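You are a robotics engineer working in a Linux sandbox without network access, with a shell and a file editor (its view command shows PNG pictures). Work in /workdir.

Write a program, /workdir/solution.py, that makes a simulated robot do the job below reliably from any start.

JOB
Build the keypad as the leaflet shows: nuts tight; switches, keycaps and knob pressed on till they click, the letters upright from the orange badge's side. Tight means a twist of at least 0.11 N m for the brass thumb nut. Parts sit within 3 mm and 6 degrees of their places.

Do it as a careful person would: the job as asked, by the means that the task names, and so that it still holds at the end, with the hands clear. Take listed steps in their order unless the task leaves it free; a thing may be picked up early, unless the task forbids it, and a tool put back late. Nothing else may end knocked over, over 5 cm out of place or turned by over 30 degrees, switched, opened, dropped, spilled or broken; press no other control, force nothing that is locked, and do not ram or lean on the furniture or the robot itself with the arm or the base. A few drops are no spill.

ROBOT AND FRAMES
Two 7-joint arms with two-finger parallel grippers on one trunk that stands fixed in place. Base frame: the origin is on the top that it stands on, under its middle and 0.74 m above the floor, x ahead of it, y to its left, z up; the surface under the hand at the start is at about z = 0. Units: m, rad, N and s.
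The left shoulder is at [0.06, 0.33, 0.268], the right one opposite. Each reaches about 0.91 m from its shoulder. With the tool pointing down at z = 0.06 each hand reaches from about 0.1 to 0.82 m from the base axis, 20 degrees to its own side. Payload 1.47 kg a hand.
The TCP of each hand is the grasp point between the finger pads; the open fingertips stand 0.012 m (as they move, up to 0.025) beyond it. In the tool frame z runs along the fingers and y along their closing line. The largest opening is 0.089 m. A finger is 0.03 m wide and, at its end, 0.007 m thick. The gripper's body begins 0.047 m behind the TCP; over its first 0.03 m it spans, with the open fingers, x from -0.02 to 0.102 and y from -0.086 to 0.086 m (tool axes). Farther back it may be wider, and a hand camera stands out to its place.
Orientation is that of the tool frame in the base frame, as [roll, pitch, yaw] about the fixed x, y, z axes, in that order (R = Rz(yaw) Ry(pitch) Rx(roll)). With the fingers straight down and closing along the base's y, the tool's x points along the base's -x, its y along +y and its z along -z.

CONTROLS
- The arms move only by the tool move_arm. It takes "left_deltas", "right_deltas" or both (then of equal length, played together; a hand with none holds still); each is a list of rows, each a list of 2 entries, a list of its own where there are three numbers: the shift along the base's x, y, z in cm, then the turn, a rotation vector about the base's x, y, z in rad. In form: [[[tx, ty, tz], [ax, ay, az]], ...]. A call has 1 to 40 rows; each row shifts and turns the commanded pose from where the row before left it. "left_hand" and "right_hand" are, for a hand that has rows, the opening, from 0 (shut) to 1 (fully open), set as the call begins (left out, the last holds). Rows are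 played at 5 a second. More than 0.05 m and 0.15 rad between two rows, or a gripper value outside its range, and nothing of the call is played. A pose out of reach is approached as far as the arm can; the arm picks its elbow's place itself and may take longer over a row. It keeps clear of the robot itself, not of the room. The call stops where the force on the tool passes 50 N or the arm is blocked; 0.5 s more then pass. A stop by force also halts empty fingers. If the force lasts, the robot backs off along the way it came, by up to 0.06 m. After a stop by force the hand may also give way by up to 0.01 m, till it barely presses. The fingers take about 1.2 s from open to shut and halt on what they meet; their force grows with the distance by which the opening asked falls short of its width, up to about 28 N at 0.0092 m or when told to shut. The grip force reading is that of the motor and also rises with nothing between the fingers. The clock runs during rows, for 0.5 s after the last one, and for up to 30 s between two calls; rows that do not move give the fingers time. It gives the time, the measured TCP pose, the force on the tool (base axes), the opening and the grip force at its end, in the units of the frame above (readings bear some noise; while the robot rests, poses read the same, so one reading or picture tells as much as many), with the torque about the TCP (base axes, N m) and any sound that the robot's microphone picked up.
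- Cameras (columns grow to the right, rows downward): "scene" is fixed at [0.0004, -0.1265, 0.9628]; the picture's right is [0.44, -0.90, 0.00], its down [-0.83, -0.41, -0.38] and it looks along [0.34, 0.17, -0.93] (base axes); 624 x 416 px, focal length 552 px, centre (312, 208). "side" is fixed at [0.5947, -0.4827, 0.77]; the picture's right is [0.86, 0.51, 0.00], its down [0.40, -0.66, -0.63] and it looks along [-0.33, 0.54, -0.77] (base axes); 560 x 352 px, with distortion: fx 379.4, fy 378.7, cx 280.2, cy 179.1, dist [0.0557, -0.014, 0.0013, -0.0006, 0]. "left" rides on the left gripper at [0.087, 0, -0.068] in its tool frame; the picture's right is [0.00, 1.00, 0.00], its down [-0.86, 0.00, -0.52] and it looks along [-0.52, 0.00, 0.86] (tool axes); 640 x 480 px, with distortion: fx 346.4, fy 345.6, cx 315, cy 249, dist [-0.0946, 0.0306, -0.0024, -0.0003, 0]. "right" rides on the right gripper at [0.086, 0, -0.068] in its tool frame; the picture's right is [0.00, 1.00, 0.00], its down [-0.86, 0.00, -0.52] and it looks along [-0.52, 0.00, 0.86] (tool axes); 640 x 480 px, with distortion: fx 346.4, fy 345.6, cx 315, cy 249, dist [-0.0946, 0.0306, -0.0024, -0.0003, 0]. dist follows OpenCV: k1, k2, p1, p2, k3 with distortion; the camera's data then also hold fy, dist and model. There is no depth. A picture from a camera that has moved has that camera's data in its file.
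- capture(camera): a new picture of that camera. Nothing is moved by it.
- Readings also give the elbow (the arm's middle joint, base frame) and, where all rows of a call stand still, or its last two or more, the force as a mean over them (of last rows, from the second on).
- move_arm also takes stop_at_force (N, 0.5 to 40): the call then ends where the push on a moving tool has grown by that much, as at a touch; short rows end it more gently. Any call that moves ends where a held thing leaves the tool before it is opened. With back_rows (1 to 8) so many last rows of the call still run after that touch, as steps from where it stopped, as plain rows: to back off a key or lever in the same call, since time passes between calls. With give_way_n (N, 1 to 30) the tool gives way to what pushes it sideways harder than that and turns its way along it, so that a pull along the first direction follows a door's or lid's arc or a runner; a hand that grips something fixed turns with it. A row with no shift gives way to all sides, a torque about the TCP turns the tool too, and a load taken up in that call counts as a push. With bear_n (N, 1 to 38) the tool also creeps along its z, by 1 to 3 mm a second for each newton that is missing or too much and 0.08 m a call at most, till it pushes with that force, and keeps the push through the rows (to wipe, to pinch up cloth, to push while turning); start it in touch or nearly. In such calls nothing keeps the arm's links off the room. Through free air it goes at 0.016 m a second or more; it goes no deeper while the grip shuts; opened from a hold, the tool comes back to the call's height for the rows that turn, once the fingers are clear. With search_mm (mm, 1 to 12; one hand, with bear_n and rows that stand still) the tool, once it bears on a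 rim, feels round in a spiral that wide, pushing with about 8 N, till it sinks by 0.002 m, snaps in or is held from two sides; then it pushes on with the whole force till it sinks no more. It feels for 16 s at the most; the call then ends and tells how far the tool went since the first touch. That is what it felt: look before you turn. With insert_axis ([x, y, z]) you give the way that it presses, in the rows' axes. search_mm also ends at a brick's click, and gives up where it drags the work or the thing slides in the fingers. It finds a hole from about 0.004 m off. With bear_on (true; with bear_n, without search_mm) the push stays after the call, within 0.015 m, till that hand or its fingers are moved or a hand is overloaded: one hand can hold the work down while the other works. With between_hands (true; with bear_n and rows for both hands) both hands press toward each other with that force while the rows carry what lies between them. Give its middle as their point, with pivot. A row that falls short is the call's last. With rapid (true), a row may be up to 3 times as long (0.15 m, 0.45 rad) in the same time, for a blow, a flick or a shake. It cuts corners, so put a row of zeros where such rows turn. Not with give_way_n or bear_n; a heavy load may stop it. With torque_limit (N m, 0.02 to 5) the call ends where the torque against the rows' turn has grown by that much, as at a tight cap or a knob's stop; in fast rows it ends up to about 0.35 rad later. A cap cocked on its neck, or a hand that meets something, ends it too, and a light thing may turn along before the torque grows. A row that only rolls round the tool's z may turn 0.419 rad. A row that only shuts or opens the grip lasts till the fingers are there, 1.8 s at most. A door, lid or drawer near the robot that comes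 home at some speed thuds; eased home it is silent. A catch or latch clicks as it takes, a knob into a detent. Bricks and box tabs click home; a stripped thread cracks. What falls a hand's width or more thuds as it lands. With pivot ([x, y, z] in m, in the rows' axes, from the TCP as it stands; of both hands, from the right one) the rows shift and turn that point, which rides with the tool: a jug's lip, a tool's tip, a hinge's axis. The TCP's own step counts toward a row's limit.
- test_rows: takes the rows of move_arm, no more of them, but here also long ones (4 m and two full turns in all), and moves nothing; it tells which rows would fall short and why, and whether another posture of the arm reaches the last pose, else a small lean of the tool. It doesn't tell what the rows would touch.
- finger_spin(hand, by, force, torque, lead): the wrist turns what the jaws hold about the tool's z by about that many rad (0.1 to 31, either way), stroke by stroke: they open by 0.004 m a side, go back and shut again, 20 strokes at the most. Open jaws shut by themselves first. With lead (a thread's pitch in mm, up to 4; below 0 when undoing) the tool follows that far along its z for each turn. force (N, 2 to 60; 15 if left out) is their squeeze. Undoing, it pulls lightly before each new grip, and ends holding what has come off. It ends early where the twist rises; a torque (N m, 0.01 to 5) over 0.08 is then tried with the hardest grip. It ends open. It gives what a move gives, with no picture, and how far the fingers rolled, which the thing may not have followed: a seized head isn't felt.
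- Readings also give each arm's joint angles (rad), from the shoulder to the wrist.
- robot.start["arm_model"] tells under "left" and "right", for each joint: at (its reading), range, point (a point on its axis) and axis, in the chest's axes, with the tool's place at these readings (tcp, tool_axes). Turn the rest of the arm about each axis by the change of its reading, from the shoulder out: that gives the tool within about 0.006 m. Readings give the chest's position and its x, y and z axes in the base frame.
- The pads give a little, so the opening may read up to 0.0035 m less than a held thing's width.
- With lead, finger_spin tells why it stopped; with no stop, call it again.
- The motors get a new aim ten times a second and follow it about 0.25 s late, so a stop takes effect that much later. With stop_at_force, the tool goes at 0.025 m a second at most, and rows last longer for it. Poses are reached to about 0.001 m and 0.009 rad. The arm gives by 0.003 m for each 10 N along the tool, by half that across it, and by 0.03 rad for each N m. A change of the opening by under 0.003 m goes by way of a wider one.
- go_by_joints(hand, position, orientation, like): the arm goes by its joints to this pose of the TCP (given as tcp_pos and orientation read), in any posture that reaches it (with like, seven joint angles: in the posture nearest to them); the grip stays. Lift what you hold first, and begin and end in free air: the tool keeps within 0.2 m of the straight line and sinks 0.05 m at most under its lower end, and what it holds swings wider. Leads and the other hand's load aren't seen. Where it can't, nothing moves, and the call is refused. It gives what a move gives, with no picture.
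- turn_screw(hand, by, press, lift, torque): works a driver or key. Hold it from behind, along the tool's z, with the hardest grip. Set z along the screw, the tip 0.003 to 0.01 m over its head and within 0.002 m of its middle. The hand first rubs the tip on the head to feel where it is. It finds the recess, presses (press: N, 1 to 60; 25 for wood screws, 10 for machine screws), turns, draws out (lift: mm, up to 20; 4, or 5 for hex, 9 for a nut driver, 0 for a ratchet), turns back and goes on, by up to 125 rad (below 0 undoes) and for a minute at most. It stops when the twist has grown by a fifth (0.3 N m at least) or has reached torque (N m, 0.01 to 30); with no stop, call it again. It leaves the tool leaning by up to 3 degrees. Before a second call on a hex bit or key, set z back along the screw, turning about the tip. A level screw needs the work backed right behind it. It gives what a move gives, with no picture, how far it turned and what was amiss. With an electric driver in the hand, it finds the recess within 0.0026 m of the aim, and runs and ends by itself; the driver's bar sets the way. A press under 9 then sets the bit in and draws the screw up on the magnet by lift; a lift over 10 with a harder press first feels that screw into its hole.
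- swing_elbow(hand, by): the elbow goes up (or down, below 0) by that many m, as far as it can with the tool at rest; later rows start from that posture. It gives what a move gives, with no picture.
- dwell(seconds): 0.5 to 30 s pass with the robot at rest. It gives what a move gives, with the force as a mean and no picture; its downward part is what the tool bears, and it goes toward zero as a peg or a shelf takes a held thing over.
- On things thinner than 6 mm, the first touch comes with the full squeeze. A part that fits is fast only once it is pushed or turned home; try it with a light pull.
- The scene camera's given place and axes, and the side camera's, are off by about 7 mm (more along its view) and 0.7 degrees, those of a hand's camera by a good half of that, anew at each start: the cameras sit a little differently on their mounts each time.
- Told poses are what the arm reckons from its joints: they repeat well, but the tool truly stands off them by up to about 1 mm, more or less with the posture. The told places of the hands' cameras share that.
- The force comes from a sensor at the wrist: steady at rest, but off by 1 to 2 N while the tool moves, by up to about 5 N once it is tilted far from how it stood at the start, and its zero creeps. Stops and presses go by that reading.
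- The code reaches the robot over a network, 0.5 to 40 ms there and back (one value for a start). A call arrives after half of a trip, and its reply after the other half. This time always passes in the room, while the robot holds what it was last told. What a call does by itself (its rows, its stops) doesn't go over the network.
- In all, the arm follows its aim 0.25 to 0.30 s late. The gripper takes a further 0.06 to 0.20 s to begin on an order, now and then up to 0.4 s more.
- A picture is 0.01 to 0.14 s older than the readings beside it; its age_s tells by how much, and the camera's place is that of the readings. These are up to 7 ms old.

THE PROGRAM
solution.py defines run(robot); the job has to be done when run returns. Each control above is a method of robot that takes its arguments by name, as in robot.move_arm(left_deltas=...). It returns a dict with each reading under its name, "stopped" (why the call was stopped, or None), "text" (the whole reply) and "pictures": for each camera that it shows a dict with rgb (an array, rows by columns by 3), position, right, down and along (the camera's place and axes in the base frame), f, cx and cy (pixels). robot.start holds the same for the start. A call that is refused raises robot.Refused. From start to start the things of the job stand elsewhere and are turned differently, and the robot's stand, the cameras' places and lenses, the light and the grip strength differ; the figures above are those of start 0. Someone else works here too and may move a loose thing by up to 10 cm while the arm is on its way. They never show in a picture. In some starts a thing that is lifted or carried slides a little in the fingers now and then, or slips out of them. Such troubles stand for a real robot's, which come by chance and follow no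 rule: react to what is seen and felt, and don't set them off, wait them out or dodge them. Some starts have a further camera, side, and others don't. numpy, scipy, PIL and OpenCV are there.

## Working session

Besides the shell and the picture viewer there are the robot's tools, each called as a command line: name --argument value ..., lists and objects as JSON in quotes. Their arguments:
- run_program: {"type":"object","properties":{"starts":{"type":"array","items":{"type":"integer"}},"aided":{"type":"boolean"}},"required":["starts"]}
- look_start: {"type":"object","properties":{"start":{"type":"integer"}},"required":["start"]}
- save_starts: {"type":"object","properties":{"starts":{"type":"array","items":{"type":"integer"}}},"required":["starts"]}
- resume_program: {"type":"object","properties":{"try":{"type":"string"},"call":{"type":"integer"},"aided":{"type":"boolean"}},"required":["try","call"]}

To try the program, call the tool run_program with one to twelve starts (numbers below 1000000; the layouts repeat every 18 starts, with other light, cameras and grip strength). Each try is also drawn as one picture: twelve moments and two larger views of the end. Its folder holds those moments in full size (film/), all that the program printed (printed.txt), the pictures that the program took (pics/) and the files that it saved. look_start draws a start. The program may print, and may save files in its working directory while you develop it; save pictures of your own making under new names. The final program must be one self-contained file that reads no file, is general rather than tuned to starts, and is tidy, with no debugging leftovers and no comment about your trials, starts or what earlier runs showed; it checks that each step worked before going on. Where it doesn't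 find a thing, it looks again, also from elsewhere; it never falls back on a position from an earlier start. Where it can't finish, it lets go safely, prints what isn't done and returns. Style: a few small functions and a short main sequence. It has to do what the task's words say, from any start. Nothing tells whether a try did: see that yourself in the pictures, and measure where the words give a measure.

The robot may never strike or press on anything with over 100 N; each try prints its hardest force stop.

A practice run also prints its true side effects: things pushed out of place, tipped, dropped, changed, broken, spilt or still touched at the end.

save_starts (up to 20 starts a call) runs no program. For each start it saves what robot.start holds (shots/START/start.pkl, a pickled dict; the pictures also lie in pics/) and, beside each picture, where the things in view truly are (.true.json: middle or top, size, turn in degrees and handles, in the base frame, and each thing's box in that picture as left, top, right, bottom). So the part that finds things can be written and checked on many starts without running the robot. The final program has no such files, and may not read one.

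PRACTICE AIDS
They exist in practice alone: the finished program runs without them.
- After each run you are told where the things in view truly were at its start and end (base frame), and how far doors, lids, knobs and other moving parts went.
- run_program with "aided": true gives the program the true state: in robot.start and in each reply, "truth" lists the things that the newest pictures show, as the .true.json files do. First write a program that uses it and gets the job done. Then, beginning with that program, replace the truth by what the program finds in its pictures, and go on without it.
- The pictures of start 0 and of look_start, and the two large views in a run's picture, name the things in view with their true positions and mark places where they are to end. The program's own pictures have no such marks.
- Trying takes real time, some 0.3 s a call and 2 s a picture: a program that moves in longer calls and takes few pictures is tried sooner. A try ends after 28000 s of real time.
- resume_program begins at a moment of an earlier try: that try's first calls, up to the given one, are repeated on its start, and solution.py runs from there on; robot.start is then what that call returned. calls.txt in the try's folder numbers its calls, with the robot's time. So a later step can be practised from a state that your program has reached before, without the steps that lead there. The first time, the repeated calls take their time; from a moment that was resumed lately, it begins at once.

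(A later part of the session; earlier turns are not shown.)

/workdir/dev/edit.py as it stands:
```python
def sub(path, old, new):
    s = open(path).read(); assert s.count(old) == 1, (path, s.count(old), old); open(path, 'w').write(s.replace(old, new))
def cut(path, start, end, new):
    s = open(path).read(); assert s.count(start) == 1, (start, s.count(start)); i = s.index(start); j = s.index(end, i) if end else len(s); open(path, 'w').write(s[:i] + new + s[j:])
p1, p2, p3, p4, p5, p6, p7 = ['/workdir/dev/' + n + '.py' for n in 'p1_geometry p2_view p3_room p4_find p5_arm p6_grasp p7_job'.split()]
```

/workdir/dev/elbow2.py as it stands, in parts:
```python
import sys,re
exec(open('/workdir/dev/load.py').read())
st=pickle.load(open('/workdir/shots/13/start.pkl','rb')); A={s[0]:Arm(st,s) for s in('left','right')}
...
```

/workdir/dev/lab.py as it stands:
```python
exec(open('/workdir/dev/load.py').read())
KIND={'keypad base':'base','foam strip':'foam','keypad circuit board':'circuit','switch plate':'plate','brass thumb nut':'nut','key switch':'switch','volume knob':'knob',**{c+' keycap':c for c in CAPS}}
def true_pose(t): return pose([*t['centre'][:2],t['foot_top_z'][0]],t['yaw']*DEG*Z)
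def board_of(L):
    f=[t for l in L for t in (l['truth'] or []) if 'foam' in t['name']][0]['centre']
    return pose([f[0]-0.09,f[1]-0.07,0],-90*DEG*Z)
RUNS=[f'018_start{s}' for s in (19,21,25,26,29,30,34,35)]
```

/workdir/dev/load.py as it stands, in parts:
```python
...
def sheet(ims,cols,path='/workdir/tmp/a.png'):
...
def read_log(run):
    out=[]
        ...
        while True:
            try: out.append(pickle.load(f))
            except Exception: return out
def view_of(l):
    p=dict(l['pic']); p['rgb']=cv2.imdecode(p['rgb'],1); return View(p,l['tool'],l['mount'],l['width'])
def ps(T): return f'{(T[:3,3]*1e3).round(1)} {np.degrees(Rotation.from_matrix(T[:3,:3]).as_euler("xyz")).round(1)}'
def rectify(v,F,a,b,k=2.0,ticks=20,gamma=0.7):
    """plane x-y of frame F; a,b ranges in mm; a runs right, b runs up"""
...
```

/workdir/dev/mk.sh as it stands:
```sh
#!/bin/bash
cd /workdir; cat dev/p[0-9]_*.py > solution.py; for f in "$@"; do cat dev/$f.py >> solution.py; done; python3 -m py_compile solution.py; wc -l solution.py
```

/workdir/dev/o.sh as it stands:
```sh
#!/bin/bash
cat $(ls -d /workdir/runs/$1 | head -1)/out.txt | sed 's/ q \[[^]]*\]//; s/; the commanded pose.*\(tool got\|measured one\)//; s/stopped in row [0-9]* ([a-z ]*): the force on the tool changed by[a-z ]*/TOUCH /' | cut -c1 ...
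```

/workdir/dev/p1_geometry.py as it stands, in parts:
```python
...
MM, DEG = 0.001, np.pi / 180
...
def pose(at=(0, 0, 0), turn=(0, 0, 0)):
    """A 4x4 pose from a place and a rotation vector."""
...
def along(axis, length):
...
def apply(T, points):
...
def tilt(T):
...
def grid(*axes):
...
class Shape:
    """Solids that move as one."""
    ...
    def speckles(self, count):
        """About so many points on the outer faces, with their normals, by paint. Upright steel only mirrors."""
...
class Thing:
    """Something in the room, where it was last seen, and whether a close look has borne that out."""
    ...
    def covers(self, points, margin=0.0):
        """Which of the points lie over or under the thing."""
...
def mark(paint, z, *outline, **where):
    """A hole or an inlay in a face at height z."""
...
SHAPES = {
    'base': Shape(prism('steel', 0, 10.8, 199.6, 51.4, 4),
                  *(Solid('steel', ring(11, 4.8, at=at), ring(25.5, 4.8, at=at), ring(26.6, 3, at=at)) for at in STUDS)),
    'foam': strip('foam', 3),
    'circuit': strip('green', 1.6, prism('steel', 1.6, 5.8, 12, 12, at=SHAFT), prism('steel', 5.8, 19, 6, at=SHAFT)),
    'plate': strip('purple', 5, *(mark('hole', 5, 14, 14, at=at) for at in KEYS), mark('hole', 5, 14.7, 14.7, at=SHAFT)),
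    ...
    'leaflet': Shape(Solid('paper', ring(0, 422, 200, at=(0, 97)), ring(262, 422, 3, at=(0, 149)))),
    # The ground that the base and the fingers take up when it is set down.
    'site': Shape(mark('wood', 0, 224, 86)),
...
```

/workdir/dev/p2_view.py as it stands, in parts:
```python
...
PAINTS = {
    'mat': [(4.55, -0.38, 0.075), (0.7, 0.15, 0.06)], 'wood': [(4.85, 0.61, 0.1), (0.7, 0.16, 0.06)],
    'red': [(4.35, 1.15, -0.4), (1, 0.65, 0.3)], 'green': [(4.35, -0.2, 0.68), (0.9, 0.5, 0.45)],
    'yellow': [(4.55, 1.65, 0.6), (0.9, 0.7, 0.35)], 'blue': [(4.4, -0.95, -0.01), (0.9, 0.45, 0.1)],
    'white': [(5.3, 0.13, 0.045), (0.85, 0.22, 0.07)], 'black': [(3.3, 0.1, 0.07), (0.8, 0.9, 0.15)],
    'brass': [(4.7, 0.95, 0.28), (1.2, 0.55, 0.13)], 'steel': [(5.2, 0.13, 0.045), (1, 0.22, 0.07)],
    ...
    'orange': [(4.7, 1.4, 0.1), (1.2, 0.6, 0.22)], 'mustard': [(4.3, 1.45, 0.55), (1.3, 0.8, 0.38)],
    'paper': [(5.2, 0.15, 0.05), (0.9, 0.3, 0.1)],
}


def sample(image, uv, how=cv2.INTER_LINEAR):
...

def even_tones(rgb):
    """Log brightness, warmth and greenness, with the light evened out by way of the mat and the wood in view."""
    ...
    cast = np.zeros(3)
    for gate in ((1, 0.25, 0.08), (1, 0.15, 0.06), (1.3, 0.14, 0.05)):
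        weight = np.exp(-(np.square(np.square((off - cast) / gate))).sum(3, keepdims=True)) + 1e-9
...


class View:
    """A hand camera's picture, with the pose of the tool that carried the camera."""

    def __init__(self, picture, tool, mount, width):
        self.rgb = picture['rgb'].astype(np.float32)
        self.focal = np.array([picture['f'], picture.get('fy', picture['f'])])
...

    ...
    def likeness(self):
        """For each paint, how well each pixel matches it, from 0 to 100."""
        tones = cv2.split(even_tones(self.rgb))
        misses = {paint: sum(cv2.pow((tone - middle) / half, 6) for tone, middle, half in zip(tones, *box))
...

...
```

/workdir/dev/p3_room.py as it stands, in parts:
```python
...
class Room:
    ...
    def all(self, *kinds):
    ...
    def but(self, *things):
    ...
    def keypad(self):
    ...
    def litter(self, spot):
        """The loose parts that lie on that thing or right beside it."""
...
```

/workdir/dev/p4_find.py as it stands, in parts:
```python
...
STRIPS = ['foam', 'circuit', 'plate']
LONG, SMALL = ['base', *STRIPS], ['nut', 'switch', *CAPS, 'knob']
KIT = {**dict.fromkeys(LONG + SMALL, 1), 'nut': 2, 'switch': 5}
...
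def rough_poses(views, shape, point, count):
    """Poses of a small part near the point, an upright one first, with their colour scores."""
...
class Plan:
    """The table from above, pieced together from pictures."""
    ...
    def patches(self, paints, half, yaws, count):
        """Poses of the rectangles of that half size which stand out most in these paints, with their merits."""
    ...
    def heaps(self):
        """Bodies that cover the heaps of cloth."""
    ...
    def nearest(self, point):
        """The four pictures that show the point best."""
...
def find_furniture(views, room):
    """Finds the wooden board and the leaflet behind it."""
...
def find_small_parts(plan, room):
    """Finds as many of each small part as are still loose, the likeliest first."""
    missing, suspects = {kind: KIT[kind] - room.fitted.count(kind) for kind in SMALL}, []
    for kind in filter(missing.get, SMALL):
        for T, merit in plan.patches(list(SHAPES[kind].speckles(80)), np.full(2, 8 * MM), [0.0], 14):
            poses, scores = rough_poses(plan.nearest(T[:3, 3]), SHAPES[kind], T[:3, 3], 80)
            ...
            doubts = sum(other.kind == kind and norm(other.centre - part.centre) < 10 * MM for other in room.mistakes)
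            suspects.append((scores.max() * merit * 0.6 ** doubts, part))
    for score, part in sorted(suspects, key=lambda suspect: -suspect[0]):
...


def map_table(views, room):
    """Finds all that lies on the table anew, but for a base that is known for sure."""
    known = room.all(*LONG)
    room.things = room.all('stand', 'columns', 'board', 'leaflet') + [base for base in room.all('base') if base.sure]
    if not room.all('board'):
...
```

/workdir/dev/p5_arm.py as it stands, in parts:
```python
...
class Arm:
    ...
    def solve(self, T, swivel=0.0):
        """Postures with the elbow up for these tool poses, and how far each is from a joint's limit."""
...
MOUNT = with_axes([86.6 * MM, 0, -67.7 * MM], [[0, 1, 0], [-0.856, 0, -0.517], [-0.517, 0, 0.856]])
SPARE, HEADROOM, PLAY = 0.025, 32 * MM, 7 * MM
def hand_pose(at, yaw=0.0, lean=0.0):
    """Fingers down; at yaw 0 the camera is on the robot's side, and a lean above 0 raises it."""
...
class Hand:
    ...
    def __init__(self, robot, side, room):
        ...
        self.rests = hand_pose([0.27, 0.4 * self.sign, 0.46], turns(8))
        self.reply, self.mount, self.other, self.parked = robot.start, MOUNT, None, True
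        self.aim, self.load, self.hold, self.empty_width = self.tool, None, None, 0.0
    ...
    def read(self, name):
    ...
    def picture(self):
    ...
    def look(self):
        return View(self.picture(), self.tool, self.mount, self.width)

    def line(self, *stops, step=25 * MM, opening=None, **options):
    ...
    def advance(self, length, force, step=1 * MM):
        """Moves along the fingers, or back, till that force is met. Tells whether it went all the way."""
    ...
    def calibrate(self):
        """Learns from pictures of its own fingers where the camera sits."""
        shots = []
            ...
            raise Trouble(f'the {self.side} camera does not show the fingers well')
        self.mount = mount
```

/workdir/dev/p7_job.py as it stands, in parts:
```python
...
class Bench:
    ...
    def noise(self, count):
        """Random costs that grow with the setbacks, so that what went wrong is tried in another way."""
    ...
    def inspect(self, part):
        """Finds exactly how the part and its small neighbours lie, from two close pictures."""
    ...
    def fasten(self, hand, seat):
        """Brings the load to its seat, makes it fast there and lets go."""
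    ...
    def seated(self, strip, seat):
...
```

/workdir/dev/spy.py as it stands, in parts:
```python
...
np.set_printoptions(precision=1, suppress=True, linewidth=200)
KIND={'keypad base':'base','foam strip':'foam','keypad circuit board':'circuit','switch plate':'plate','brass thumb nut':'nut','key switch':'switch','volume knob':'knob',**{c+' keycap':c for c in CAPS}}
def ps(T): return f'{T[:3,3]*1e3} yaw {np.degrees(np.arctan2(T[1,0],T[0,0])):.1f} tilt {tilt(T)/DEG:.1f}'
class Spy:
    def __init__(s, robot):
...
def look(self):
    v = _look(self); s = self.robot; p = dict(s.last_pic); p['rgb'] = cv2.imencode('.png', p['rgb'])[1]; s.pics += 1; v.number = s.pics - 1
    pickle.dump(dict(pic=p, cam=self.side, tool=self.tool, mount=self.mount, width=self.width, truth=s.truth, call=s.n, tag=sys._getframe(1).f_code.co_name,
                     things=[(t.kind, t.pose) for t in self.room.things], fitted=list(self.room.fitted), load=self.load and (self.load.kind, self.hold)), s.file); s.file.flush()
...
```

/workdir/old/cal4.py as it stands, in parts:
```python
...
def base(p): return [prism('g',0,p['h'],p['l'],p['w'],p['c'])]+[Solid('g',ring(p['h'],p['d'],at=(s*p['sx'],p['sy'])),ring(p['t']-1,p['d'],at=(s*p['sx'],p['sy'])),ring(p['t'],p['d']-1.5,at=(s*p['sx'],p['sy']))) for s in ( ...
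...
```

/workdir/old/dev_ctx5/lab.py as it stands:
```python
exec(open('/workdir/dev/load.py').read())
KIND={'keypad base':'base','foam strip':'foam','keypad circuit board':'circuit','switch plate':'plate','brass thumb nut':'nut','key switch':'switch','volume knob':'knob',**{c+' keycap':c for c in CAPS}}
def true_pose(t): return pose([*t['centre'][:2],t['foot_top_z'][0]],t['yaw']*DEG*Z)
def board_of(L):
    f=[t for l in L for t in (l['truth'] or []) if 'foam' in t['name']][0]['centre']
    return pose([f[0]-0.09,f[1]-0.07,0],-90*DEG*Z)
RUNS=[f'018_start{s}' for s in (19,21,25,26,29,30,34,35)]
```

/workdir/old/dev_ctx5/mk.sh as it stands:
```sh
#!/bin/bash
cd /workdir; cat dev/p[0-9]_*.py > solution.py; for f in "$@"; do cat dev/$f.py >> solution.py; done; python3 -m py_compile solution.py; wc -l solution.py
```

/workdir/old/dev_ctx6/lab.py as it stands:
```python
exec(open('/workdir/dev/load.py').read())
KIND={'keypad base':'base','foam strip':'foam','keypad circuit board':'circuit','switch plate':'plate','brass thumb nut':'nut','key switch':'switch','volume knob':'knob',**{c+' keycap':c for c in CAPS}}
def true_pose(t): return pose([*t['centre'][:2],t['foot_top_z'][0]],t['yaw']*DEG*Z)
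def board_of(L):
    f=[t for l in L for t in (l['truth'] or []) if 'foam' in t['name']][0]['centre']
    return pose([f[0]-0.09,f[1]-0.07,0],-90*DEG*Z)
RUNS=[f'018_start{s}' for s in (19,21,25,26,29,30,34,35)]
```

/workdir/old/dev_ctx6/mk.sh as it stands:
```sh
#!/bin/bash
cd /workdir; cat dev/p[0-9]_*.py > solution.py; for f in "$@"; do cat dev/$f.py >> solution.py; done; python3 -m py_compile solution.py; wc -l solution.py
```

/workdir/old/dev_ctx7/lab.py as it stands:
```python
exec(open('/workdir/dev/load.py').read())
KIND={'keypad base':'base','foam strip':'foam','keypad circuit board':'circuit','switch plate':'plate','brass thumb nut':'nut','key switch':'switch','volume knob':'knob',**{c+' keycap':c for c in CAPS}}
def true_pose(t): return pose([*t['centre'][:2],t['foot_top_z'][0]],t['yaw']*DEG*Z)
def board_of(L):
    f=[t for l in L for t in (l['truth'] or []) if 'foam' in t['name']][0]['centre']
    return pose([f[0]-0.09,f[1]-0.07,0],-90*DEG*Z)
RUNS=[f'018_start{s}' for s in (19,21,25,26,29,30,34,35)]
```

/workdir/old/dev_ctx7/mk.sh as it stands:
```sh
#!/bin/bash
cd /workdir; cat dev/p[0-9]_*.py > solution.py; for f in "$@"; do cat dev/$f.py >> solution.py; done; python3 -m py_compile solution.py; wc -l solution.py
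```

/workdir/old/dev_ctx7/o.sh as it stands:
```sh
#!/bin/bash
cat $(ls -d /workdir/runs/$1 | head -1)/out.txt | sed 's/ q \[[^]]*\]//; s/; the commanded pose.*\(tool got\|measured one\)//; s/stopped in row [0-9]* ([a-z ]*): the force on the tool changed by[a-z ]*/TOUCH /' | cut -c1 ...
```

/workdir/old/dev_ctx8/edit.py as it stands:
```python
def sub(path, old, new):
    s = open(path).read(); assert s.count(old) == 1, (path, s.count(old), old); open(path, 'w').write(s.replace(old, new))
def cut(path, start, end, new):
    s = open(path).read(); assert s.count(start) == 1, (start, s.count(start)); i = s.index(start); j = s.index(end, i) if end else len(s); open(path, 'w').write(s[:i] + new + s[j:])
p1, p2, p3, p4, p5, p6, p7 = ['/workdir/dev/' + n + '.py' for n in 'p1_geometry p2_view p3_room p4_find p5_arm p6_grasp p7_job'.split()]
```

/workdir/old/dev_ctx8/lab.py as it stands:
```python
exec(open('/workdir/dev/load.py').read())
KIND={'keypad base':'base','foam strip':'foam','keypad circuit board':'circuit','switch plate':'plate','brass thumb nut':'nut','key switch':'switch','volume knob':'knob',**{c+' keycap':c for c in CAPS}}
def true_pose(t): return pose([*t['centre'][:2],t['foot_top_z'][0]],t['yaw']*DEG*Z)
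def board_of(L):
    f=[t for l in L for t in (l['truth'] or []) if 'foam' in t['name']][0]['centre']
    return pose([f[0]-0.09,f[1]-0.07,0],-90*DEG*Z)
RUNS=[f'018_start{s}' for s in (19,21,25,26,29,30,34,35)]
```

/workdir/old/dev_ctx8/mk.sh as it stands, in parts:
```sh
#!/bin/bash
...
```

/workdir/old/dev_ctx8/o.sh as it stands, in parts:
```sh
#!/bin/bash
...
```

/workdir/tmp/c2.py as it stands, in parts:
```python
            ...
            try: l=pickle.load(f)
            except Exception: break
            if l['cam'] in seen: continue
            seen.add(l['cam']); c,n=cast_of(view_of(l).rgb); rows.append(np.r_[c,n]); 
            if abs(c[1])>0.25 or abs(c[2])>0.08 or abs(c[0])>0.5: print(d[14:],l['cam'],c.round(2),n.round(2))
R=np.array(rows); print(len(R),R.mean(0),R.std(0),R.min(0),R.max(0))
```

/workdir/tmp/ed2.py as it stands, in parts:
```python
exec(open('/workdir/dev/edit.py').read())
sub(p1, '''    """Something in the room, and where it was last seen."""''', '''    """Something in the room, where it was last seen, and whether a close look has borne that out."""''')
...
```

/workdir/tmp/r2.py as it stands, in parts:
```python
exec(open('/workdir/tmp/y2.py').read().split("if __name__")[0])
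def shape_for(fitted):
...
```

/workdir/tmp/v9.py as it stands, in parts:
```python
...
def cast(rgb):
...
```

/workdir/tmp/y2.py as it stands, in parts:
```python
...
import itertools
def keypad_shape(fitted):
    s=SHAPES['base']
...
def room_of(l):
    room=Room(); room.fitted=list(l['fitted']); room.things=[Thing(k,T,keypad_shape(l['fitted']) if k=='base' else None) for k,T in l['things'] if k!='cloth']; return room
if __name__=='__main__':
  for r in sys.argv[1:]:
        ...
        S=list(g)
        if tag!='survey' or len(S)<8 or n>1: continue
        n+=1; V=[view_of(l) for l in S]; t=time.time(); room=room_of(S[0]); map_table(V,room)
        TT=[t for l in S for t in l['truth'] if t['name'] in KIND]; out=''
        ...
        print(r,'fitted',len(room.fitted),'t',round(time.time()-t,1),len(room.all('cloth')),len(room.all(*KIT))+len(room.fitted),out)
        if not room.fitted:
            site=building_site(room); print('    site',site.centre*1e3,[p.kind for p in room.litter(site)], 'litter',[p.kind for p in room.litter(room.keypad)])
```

```bash
cd /workdir && cp -r dev old/dev_ctx9 && cat > tmp/e1.py <<'E'
exec(open('/workdir/dev/edit.py').read())
cut(p2,'def even_tones(rgb):','    for gate in', '''def tones_of(rgb):
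    """Log brightness, warmth and greenness."""
    return np.log(rgb + np.float32(6)) @ np.float32([[1 / 3, 1, -0.5], [1 / 3, 0, 1], [1 / 3, -1, -0.5]])


def colour_cast(rgb):
    """The shift of the tones at which the picture shows the most of both the mat and the wood."""
    casts = np.float32(grid([0], np.arange(-0.7, 0.7, 0.05), np.arange(-0.2, 0.2, 0.025)))
    off = tones_of(rgb[::10, ::10]).reshape(-1, 1, 1, 3) - GROUNDS[:, None] - casts
    return casts[(np.abs(off) < (1.2, 0.1, 0.04)).all(-1).sum(0).prod(0).argmax()]


def even_tones(rgb, cast):
    """The tones with the light evened out by way of the mat and the wood in view, from a guess at the cast."""
    tones = tones_of(rgb)
    off = tones[::4, ::4] - GROUNDS[:, None, None]
''')
sub(p2,"""    'paper': [(5.2, 0.15, 0.05), (0.9, 0.3, 0.1)],
}
""","""    'paper': [(5.2, 0.15, 0.05), (0.9, 0.3, 0.1)],
}
GROUNDS = np.float32([PAINTS['mat'][0], PAINTS['wood'][0]])
""")
sub(p2,"""    def __init__(self, picture, tool, mount, width):
        self.rgb = picture['rgb'].astype(np.float32)""","""    def __init__(self, picture, tool, mount, width, cast=0.0):
        self.rgb, self.cast = picture['rgb'].astype(np.float32), cast""")
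sub(p2,"even_tones(self.rgb)","even_tones(self.rgb, self.cast)")
sub(p5,"self.reply, self.mount, self.other, self.parked = robot.start, MOUNT, None, True","self.reply, self.mount, self.cast, self.other, self.parked = robot.start, MOUNT, 0.0, None, True")
sub(p5,"self.mount, self.width)\n","self.mount, self.width, self.cast)\n")
sub(p5,'''"""Learns from pictures of its own fingers where the camera sits."""''','''"""Learns from pictures of its own fingers over the table where the camera sits and what cast it has."""''')
sub(p5,"        self.mount = mount\n","        self.mount, self.cast = mount, colour_cast(shots[-1][0]['rgb'])\n")
cut(p4,'''    known = room.all(*LONG)
    room.things = room.all('stand\'''','    plan = Plan(views, room)\n    find_long','''    known = room.all(*LONG)
    if any(base.sure for base in room.all('base')):
        room.things = room.all('stand', 'columns', 'board', 'leaflet', 'base')
    else:
        room.things = room.all('stand', 'columns')
        find_furniture(views, room)
''')
sub(p4,'"""Finds all that lies on the table anew, but for a base that is known for sure."""','"""Finds all that lies on the table anew; once the base is known for sure, only the loose things."""')
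sub(p4,"while merit.max() > 0.5 and count:","while merit.max() > 0.35 and count:")
cut(p5,"        home = self.arm.solve(hand_pose([[0.3","            q = np.vstack([np.linspace",'''        middle, ways = (start + goal) / 2, [[]]
        for via in self.arm.solve(hand_pose(np.multiply(VIAS, [1, self.sign, 1]), np.pi))[0]:
            ways += [[np.r_[(middle + share * (via - middle))[:6], roll]]
                     for share in (0.3, 1) for roll in (middle[6], start[6], goal[6])]
            ways += [[np.r_[via[:6], start[6]], np.r_[via[:6], goal[6]]]]
        for wary, way in product((True, False), ways):
''')
sub(p5,"SPARE, HEADROOM, PLAY = 0.025, 32 * MM, 7 * MM\n","SPARE, HEADROOM, PLAY = 0.025, 32 * MM, 7 * MM\n\n# Places in free air by way of which the left hand may travel; the right hand mirrors them.\nVIAS = [(0.3, 0.17, 0.2), (0.28, 0.32, 0.3), (0.23, 0.08, 0.15)]\n")
sub(p7,'''    hand.clicked = False
    hand.advance(gap() + 4 * MM, force=7)
    if not hand.clicked:
        hand.line(*[hand.aim] * 3, bear_n=12, search_mm=3)
    hand.advance(8 * MM, force=15, step=0.5 * MM)
''','''    hand.advance(gap() + 4 * MM, force=7)
    if not hand.clicked:
        hand.line(*[hand.aim] * 3, bear_n=12, search_mm=3)
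    if not hand.clicked:
        hand.advance(8 * MM, force=15, step=0.5 * MM)
    if not hand.clicked:
        hand.advance(-3 * MM, force=5, step=0.5 * MM)  # it may click as the push comes off
''')
sub(p7,'''        hand.load, hand.empty_width = part, (hand.width + width - squeeze) / 2
        hand.shunned.pop()
''','''        hand.load, hand.clicked, hand.empty_width = part, False, (hand.width + width - squeeze) / 2
''')
sub(p7,'''            self.fasten(hand, seat)
            if kind in STRIPS:''','''            try:
                self.fasten(hand, seat)
            except Trouble:
                if hand.load or not hand.clicked:  # else it clicked home as it left the fingers
                    raise
            if kind in STRIPS:''')
sub(p7,"        self.room.things.remove(part)\n        self.room.fitted","        self.room.things = self.room.but(part)\n        self.room.fitted")
sub(p7,'''        self.setbacks = 0
        for _ in range(20):''','''        self.setbacks = 0
        for hand in self.hands:
            hand.shunned.clear()
        for _ in range(20):''')
sub(p7,'''                self.setbacks, self.checked = self.setbacks + 1, False
''','''                self.setbacks, self.checked = self.setbacks + 1, False
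                self.room.surveyed &= self.setbacks % 3 > 0
''')
sub(p7,'''        litter = [part for part in self.room.litter(keypad) if part.kind != kind]
        part = min(litter or parts, key=lambda part: norm(part.centre - apply(keypad.pose, seat[:3, 3])) + 0.1 * self.noise(1)[0])
        self.inspect(part)
        if litter or not (kind in STRIPS and self.seated(part, seat)):
            fit = not litter and (kind in STRIPS or tilt(part.pose) < 8 * DEG)
''','''        part = min(self.room.litter(keypad) or parts, key=lambda part: 0.1 * self.noise(1)[0] + (part.kind == kind)
                   + norm(part.centre - apply(keypad.pose, seat[:3, 3])))
        self.inspect(part)
        if not (part.kind == kind and kind in STRIPS and self.seated(part, seat)):
            fit = part.kind == kind and (kind in STRIPS or tilt(part.pose) < 8 * DEG)
''')
sub('/workdir/dev/spy.py',"mount=self.mount, width","mount=self.mount, cast=self.cast, width")
sub('/workdir/dev/load.py',"return View(p,l['tool'],l['mount'],l['width'])","return View(p,l['tool'],l['mount'],l['width'],l.get('cast',0.0))")
sub('/workdir/dev/load.py',"            except Exception: return out","""            except Exception: break
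    casts={}
    for l in out:
        if 'cast' not in l:
            if l['cam'] not in casts: casts[l['cam']]=colour_cast(cv2.imdecode(l['pic']['rgb'],1))
            l['cast']=casts[l['cam']]
    return out""")
E
python3 tmp/e1.py && python3 tmp/r1.py | tail -1 && python3 tmp/y2.py 029_start102
```

```text
[array([ 0.045, -0.922,  0.   ,  2.544, -0.   ,  1.52 , -0.222]), array([ 0.87 , -0.095,  0.   ,  2.558, -0.006,  0.684, -0.705])] [[0.012 0.012 0.04 ]] [[0.012 0.012 0.015]]
029_start102 fitted 0 t 9.1 5 17  knob e99 [199.0, -98.0, 19.0]; switch e4 [130.0, -162.0, 9.0]; blue e3 [71.0, -254.0, 8.0];
    site [290.  -0.   8.] [] litter []
029_start102 fitted 0 t 10.1 4 17  knob e99 [199.0, -99.0, 17.0];
    site [290.  -0.   8.] [] litter []
```

```bash
cd /workdir && sed -i 's/^def keypad_shape(fitted):/def keypad_shape(fitted):\n    STEPS=[x for x in globals()["STEPS"] if x[0]!="nut" or "nut" in fitted]/; s/if e>3:/if e>5 and p.kind!="knob":/; s/        if not room.fitted:/        if 0:/; s/or n>1: continue/or n>3: continue/; s/room=room_of(S\[0\]); map_table/room=room_of(S[0]); [setattr(b,"sure",n>1) for b in room.all("base")]; map_table/' tmp/y2.py && (python3 tmp/y2.py 029_start9{2,3,5,6,9} 029_start10{0,3} > tmp/o1.txt & python3 tmp/y2.py 028_start{73,76,77,81,84,85,86,87,88,89} > tmp/o2.txt; wait); cat tmp/o1.txt tmp/o2.txt | cut -c1-170
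```

```text
029_start92 fitted 0 t 9.0 5 17 
029_start92 fitted 0 t 9.5 5 17 
029_start92 fitted 0 t 10.4 5 17 
029_start92 fitted 0 t 8.9 5 17 
029_start93 fitted 0 t 8.5 4 17 
029_start93 fitted 1 t 7.8 4 17 
029_start93 fitted 3 t 3.4 4 17 
029_start93 fitted 3 t 3.2 6 17  switch e331 [214.0, -309.0, 14.0]; switch e376 [213.0, -355.0, 10.0];
029_start95 fitted 0 t 8.3 3 17 
029_start95 fitted 0 t 9.0 3 17 
029_start95 fitted 1 t 7.3 3 17 
029_start95 fitted 1 t 7.4 3 17 
029_start96 fitted 0 t 9.0 4 17 
029_start96 fitted 1 t 8.1 4 17 
029_start96 fitted 2 t 6.1 4 17 
029_start96 fitted 2 t 5.1 4 17 
029_start99 fitted 0 t 8.0 5 17 
029_start99 fitted 2 t 5.7 5 17 
029_start99 fitted 9 t 2.5 5 17 
029_start99 fitted 13 t 1.7 4 17 
029_start100 fitted 0 t 8.4 4 17 
029_start100 fitted 0 t 7.6 4 17 
029_start100 fitted 2 t 5.0 4 17 
029_start100 fitted 13 t 1.4 4 17 
029_start103 fitted 0 t 7.0 4 17 
029_start103 fitted 2 t 5.5 4 17 
029_start103 fitted 4 t 3.1 4 17  switch e125 [213.0, -206.0, 13.0];
029_start103 fitted 4 t 2.9 4 17  switch e167 [212.0, -256.0, 11.0];
028_start73 fitted 0 t 8.3 5 17 
028_start76 fitted 0 t 8.6 4 17 
028_start76 fitted 1 t 8.2 6 17 
028_start76 fitted 2 t 5.7 4 17 
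028_start77 fitted 0 t 8.5 3 17 
028_start77 fitted 0 t 8.2 3 17 
028_start81 fitted 0 t 8.7 5 17 
028_start81 fitted 4 t 3.9 5 17 
028_start84 fitted 0 t 8.9 4 17 
028_start84 fitted 2 t 5.8 6 17 
028_start84 fitted 2 t 5.6 4 17 
028_start84 fitted 2 t 6.0 4 17  switch e96 [199.0, -100.0, 24.0];
028_start85 fitted 0 t 8.3 4 17 
028_start86 fitted 0 t 8.9 5 17 
028_start87 fitted 0 t 9.6 4 17 
028_start88 fitted 0 t 8.7 4 17 
028_start89 fitted 0 t 7.9 4 17 
```

```bash
cd /workdir && cat > tmp/r3.py <<'E'
exec(open('/workdir/tmp/y2.py').read().split("if __name__")[0])
def suspects_of(plan,room,kinds):
    out=[]
    for kind in kinds:
        for T, merit in plan.patches(list(SHAPES[kind].speckles(80)), np.full(2, 8 * MM), [0.0], 14):
            poses, scores = rough_poses(plan.nearest(T[:3, 3]), SHAPES[kind], T[:3, 3], 80)
            out.append((scores.max(),merit,Thing(kind,poses[scores.argmax()])))
    return out
ims=[]
for r,idx in (('029_start103',2),('029_start103',3),('029_start93',3),('029_start95',4),('029_start96',5),('029_start96',6)):
    L=read_log(r); G=[list(g) for tag,g in itertools.groupby(L,key=lambda l:l['tag']) if tag=='survey']; G=[g for g in G if len(g)>=8]; S=G[idx][:8]
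    V=[view_of(l) for l in S]; room=room_of(S[0]); room.things=room.all('stand','columns','board','leaflet','base'); plan=Plan(V,room); room.things+=plan.heaps(); plan=Plan(V,room)
    TT=[t for l in S for t in l['truth'] if t['name']=='key switch']; B=room.all('board')[0]
    seen={tuple(np.round(t['centre'],2)):t['tilt'] for t in TT}
    print(r,idx,len(room.fitted),{k:v for k,v in seen.items()})
    for s,m,p in sorted(suspects_of(plan,room,['switch']),key=lambda x:-x[0]*x[1])[:7]:
        e=min(norm((t['centre']-p.centre)[:2]) for t in TT)
        print(f'    {s:.2f} {m:.2f} {s*m:.2f} e{e*1e3:.0f}',(p.centre*1e3).round(),'board',(apply(inv(B.pose),p.centre)*1e3).round())
    if len(ims)<3 and idx!=2: ims.append(rectify(V[7],B.pose@along(Z,8*MM),(100,300),(-140,-80),k=4))
sheet(ims,1)
E
python3 tmp/r3.py | sed 's/np.float64//g'
```

```text
029_start103 2 4 {((0.22), (-0.0), (0.02)): 99, ((0.35), (-0.12), (0.02)): 0, ((0.28), (0.02), (0.03)): 0, ((0.3), (0.19), (0.02)): 0, ((0.14), (-0.11), (0.01)): 0}
    0.58 1.49 0.87 e72 [341. -46.  19.] board [46. 16. 19.]
    0.68 1.28 0.86 e1 [300. 192.  19.] board [-192.  -25.   19.]
    0.62 1.33 0.82 e75 [212. -92.  23.] board [  92. -113.   23.]
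    0.69 1.16 0.80 e1 [ 138. -105.   11.] board [ 105. -186.   11.]
    0.66 1.13 0.75 e1 [ 351. -117.   15.] board [117.  26.  15.]
    0.52 0.97 0.51 e125 [ 213. -206.   13.] board [ 206. -112.   13.]
    0.51 0.98 0.51 e165 [ 212. -253.   11.] board [ 254. -113.   11.]
029_start103 3 4 {((0.22), (-0.0), (0.02)): 99, ((0.36), (-0.12), (0.02)): 0, ((0.28), (0.02), (0.03)): 0, ((0.3), (0.19), (0.02)): 0, ((0.14), (-0.11), (0.01)): 0}
    0.58 1.47 0.85 e73 [341. -46.  18.] board [46. 16. 18.]
    0.67 1.26 0.85 e1 [300. 192.  18.] board [-192.  -25.   18.]
    0.70 1.19 0.83 e1 [ 138. -105.   11.] board [ 105. -187.   11.]
    0.61 1.31 0.80 e74 [211. -92.  24.] board [  92. -114.   24.]
    0.66 1.13 0.75 e0 [ 356. -117.   16.] board [118.  31.  16.]
    0.51 1.09 0.56 e167 [ 212. -256.   11.] board [ 256. -113.   11.]
    0.53 0.99 0.52 e129 [ 213. -211.   14.] board [ 211. -112.   14.]
029_start93 3 3 {((0.14), (0.01), (0.01)): 0, ((0.27), (0.07), (0.02)): 0, ((0.47), (0.2), (0.01)): 0, ((0.32), (0.05), (0.02)): 7, ((0.21), (0.05), (0.02)): 0}
    0.58 1.26 0.73 e215 [ 143. -202.   10.] board [ 101. -182.   10.]
    0.66 1.08 0.72 e1 [474. 194.   7.] board [-295.  150.    7.]
    0.60 1.03 0.61 e0 [320.  48.  20.] board [-149.   -5.   20.]
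    0.62 0.97 0.60 e444 [ 484. -364.   11.] board [264. 159.  11.]
    0.51 1.13 0.57 e2 [139.  11.   8.] board [-112. -186.    8.]
    0.64 0.71 0.45 e441 [ 482. -362.   13.] board [262. 157.  13.]
    0.46 0.96 0.44 e331 [ 214. -309.   14.] board [ 208. -111.   14.]
029_start95 4 5 {((0.22), (-0.12), (0.02)): 99, ((0.28), (0.19), (0.01)): 0, ((0.3), (-0.05), (0.03)): 0, ((0.1), (0.06), (0.01)): 0, ((0.3), (-0.07), (0.03)): 0}
    0.68 1.14 0.78 e1 [281. 190.  13.] board [-290.    6.   13.]
    0.57 1.35 0.77 e100 [ 343. -158.   24.] board [58. 68. 24.]
    0.53 1.41 0.75 e57 [ 269. -140.   19.] board [40. -5. 19.]
    0.65 1.05 0.68 e2 [103.  60.  12.] board [-160. -172.   12.]
    0.51 0.96 0.49 e236 [ 166. -347.   14.] board [ 246. -109.   14.]
    0.46 1.04 0.48 e199 [ 167. -308.   20.] board [ 208. -108.   20.]
    0.42 1.08 0.46 e1 [ 217. -116.   17.] board [ 16. -57.  17.]
029_start96 5 6 {((0.32), (0.01), (0.03)): 0, ((0.14), (0.03), (0.01)): 0, ((0.08), (0.09), (0.01)): 0, ((0.21), (-0.19), (0.02)): 0, ((0.25), (0.07), (0.02)): 0}
    0.68 1.18 0.81 e1 [139.  30.  11.] board [ -79. -186.   11.]
    0.54 1.44 0.78 e82 [ 232. -111.   20.] board [ 61. -93.  20.]
    0.66 1.18 0.77 e0 [ 213. -191.   19.] board [ 141. -113.   19.]
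    0.66 1.14 0.75 e1 [247.  70.  19.] board [-120.  -78.   19.]
    0.64 1.02 0.65 e1 [78. 93. 12.] board [-143. -247.   12.]
    0.50 1.06 0.53 e67 [ 213. -258.   10.] board [ 208. -112.   10.]
    0.40 1.14 0.45 e64 [233.   6.  21.] board [-56. -93.  21.]
029_start96 6 8 {((0.32), (0.01), (0.03)): 0, ((0.16), (0.13), (0.01)): 77, ((0.08), (0.09), (0.01)): 0, ((0.32), (-0.03), (0.03)): 0, ((0.32), (-0.01), (0.03)): 0}
    0.54 1.43 0.77 e114 [ 232. -111.   20.] board [ 61. -93.  20.]
    0.69 1.01 0.70 e2 [79. 93. 12.] board [-143. -246.   12.]
    0.52 1.04 0.54 e283 [ 213. -298.   12.] board [ 248. -112.   12.]
    0.52 1.01 0.53 e246 [ 214. -257.   12.] board [ 208. -112.   12.]
    0.51 0.90 0.46 e276 [ 213. -290.   12.] board [ 240. -112.   12.]
    0.41 1.08 0.44 e1 [156. 133.  12.] board [-183. -169.   12.]
    0.45 0.90 0.41 e257 [ 213. -269.   13.] board [ 220. -113.   13.]
```

View /workdir/tmp/a.png

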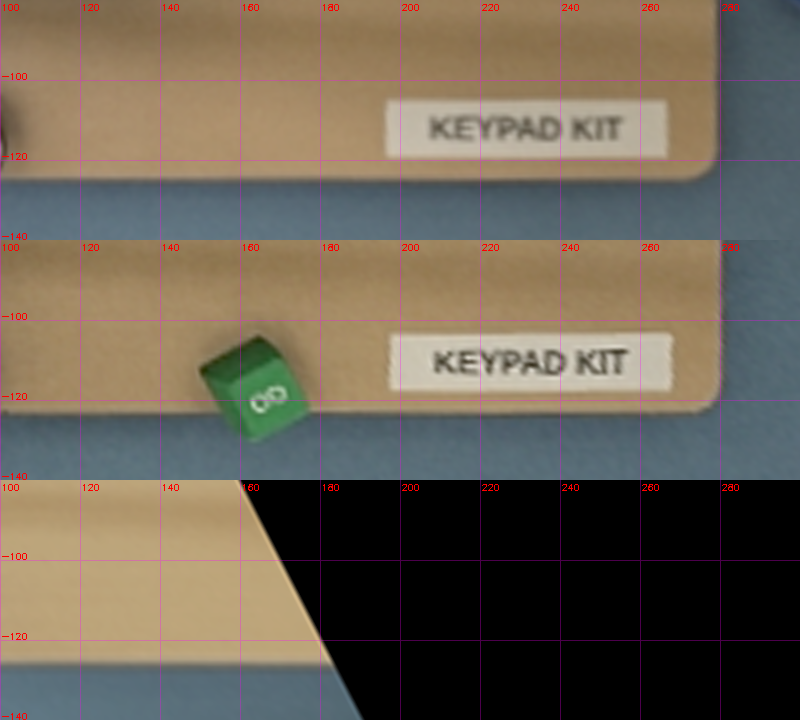

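```bash
cd /workdir && cat > tmp/e2.py <<'E'
exec(open('/workdir/dev/edit.py').read())
sub(p1,"""    # The ground that the base and the fingers""","""    'label': Shape(mark('paper', 0, 70, 14)),
    # The ground that the base and the fingers""")
sub(p4,"""    missing, suspects = {kind: KIT[kind] - room.fitted.count(kind) for kind in SMALL}, []
""","""    missing, suspects = {kind: KIT[kind] - room.fitted.count(kind) for kind in SMALL}, []
    labels = [Thing('label', board.pose @ pose([231 * MM, -112 * MM, 0])) for board in room.all('board')]
""")
sub(p4,"""            suspects.append((scores""","""            doubts += sum(label.covers(part.centre) for label in labels)  # the board's label looks like a switch
            suspects.append((scores""")
E
python3 tmp/e2.py && python3 tmp/y2.py 029_start103 029_start93 | cut -c1-150; dev/o.sh 029_start99 700 | grep -v '^    #' | awk '/STEP knob/{p=1} p' | cut -c1-150
```

```text
029_start103 fitted 0 t 7.2 4 17 
029_start103 fitted 2 t 5.3 4 17 
029_start103 fitted 4 t 3.2 4 17 
029_start103 fitted 4 t 3.0 4 17 
029_start93 fitted 0 t 7.5 4 17 
029_start93 fitted 1 t 7.0 4 17  switch e269 [480.0, -360.0, 16.0];
029_start93 fitted 3 t 3.3 4 17 
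029_start93 fitted 3 t 3.0 6 17  switch e230 [286.0, -180.0, 24.0];
== STEP knob call 416 t 1343
  inspect knob pic 113 share 0.67 col 0.78 [185.  -36.4   0.2] yaw 33.5 tilt 0.0 
 GRASP knob right hold [ 0.   0.  29.4] w 20
  follow knob pic 114 share 0.76 moved [-0.   0.1  0. ] [-0.  -0.   0.1] 
Trying again: the fingers do not get down to the knob.
  inspect base pic 116 share 0.72 col 0.36 [341.4 136.3   8.1] yaw -97.2 tilt 0.0 ERR [-0.6  0.3 -0.6] dy -0.2 true tilt 0
  inspect knob pic 118 share 0.67 col 0.77 [185.1 -36.4  -0.2] yaw 15.2 tilt 0.0 
 SHIFT knob [185.1 -36.4  -0.2] yaw 15.2 tilt 0.0
 GRASP knob right hold [10.7 -0.  27.3] w 20
  follow knob pic 119 share 0.73 moved [ 0.1 -0.   0. ] [0.  0.  0.3] 
  follow knob pic 120 share 0.64 moved [-0.4 -0.1  0. ] [-0.   0.  -0.1] 
  inspect knob pic 122 share 0.76 col 0.61 [300.8 -19.8   8.4] yaw 79.7 tilt 0.1 
 GRASP knob right hold [ 0.   0.  29.4] w 20
  follow knob pic 123 share 0.71 moved [-0.  -0.5  0. ] [-0.  -0.   0.6] 
  follow knob pic 124 share 0.81 moved [0.5 0.6 0. ] [ 0.  -0.   1.2] 
 DROP knob at [334.3  82.1  82.7] yaw 82.9 tilt 0.1 in ['approach', 'bring']
Trying again: the knob has slipped out of the fingers.
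 SURVEY base(341,136) nut(235,-61) nut(202,94) knob(211,-171)
  inspect base pic 134 share 0.82 col 0.39 [341.9 135.7   8.9] yaw -96.9 tilt 0.3 ERR [-0.1 -0.2  0.2] dy 0.1 true tilt 0
  inspect knob pic 136 share 0.23 col 0.09 [ 213.1 -169.6   -7.9] yaw -4.7 tilt 0.0 
Trying again: the knob is not where it was seen.
 SURVEY base(342,136) nut(235,-61) nut(202,93) knob(211,-204)
  inspect base pic 146 share 0.67 col 0.34 [341.4 136.9   7.8] yaw -97.2 tilt 0.3 ERR [-0.6  0.8 -0.9] dy -0.2 true tilt 0
  inspect knob pic 148 share 0.23 col 0.05 [ 213.4 -196.7  -10.5] yaw 33.5 tilt 0.0 
Trying again: the knob is not where it was seen.
 SURVEY base(341,137) nut(235,-61) nut(202,94) knob(211,-184)
  inspect base pic 158 share 0.72 col 0.38 [341.6 136.9   7.9] yaw -97.1 tilt 0.1 ERR [-0.4  0.9 -0.8] dy -0.1 true tilt 0
  inspect knob pic 160 share 0.28 col -0.01 [ 210.6 -184.5   -5.4] yaw -24.0 tilt 0.0 
Trying again: the knob is not where it was seen.
 SURVEY base(342,137) nut(203,94) nut(235,-61) knob(212,-161)
  inspect base pic 170 share 0.76 col 0.35 [341.9 135.7   7.6] yaw -97.1 tilt 0.2 ERR [-0.1 -0.2 -1.1] dy -0.1 true tilt 0
  inspect knob pic 172 share 0.27 col 0.12 [ 217.9 -159.6   -4.1] yaw 172.9 tilt 23.9 
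Trying again: the knob is not where it was seen.
 SURVEY base(342,136) nut(235,-61) nut(202,94) knob(334,80)
  inspect base pic 182 share 0.63 col 0.41 [341.8 136.5   8.8] yaw -96.9 tilt 0.2 ERR [-0.1  0.5  0.1] dy 0.1 true tilt 0
  inspect knob pic 184 share 0.71 col 0.32 [335.3  80.8  34.9] yaw 4.6 tilt 0.1 
 SHIFT knob [335.3  80.8  34.9] yaw 4.6 tilt 0.1
 GRASP knob right hold [-0.7  0.  27.3] w 20
  follow knob pic 185 share 0.69 moved [0.2 0.4 0. ] [0.  0.  0.6] 
  follow knob pic 186 share 0.67 moved [-0.1  0.4  0. ] [0.  0.  0.7] 
  inspect knob pic 188 share 0.80 col 0.62 [280.2  -0.7   8.4] yaw 63.9 tilt 0.0 
 GRASP knob right hold [ 0.   0.  29.4] w 20
  follow knob pic 189 share 0.78 moved [-0.4  0.   0. ] [-0.  -0.   0.2] 
  follow knob pic 190 share 0.72 moved [ 0.3 -0.3 -0. ] [-0.  -0.   0.3] 
  bring knob pic 191 share 0.76 moved [ 0.  -0.1  0.2] [-0.  -0.5  0. ] 
 FASTEN press_on gap 9.8 -> 0.4 True
The keypad is built.
END calls 626 t 1955 cpu 103 MB 248
```

```bash
cd /workdir && dev/mk.sh spy && df -h . | tail -1 && du -sh runs
```

```text
1606 solution.py
/dev/vda        252G  6.9G   75G   9% /
4.9G	runs
```

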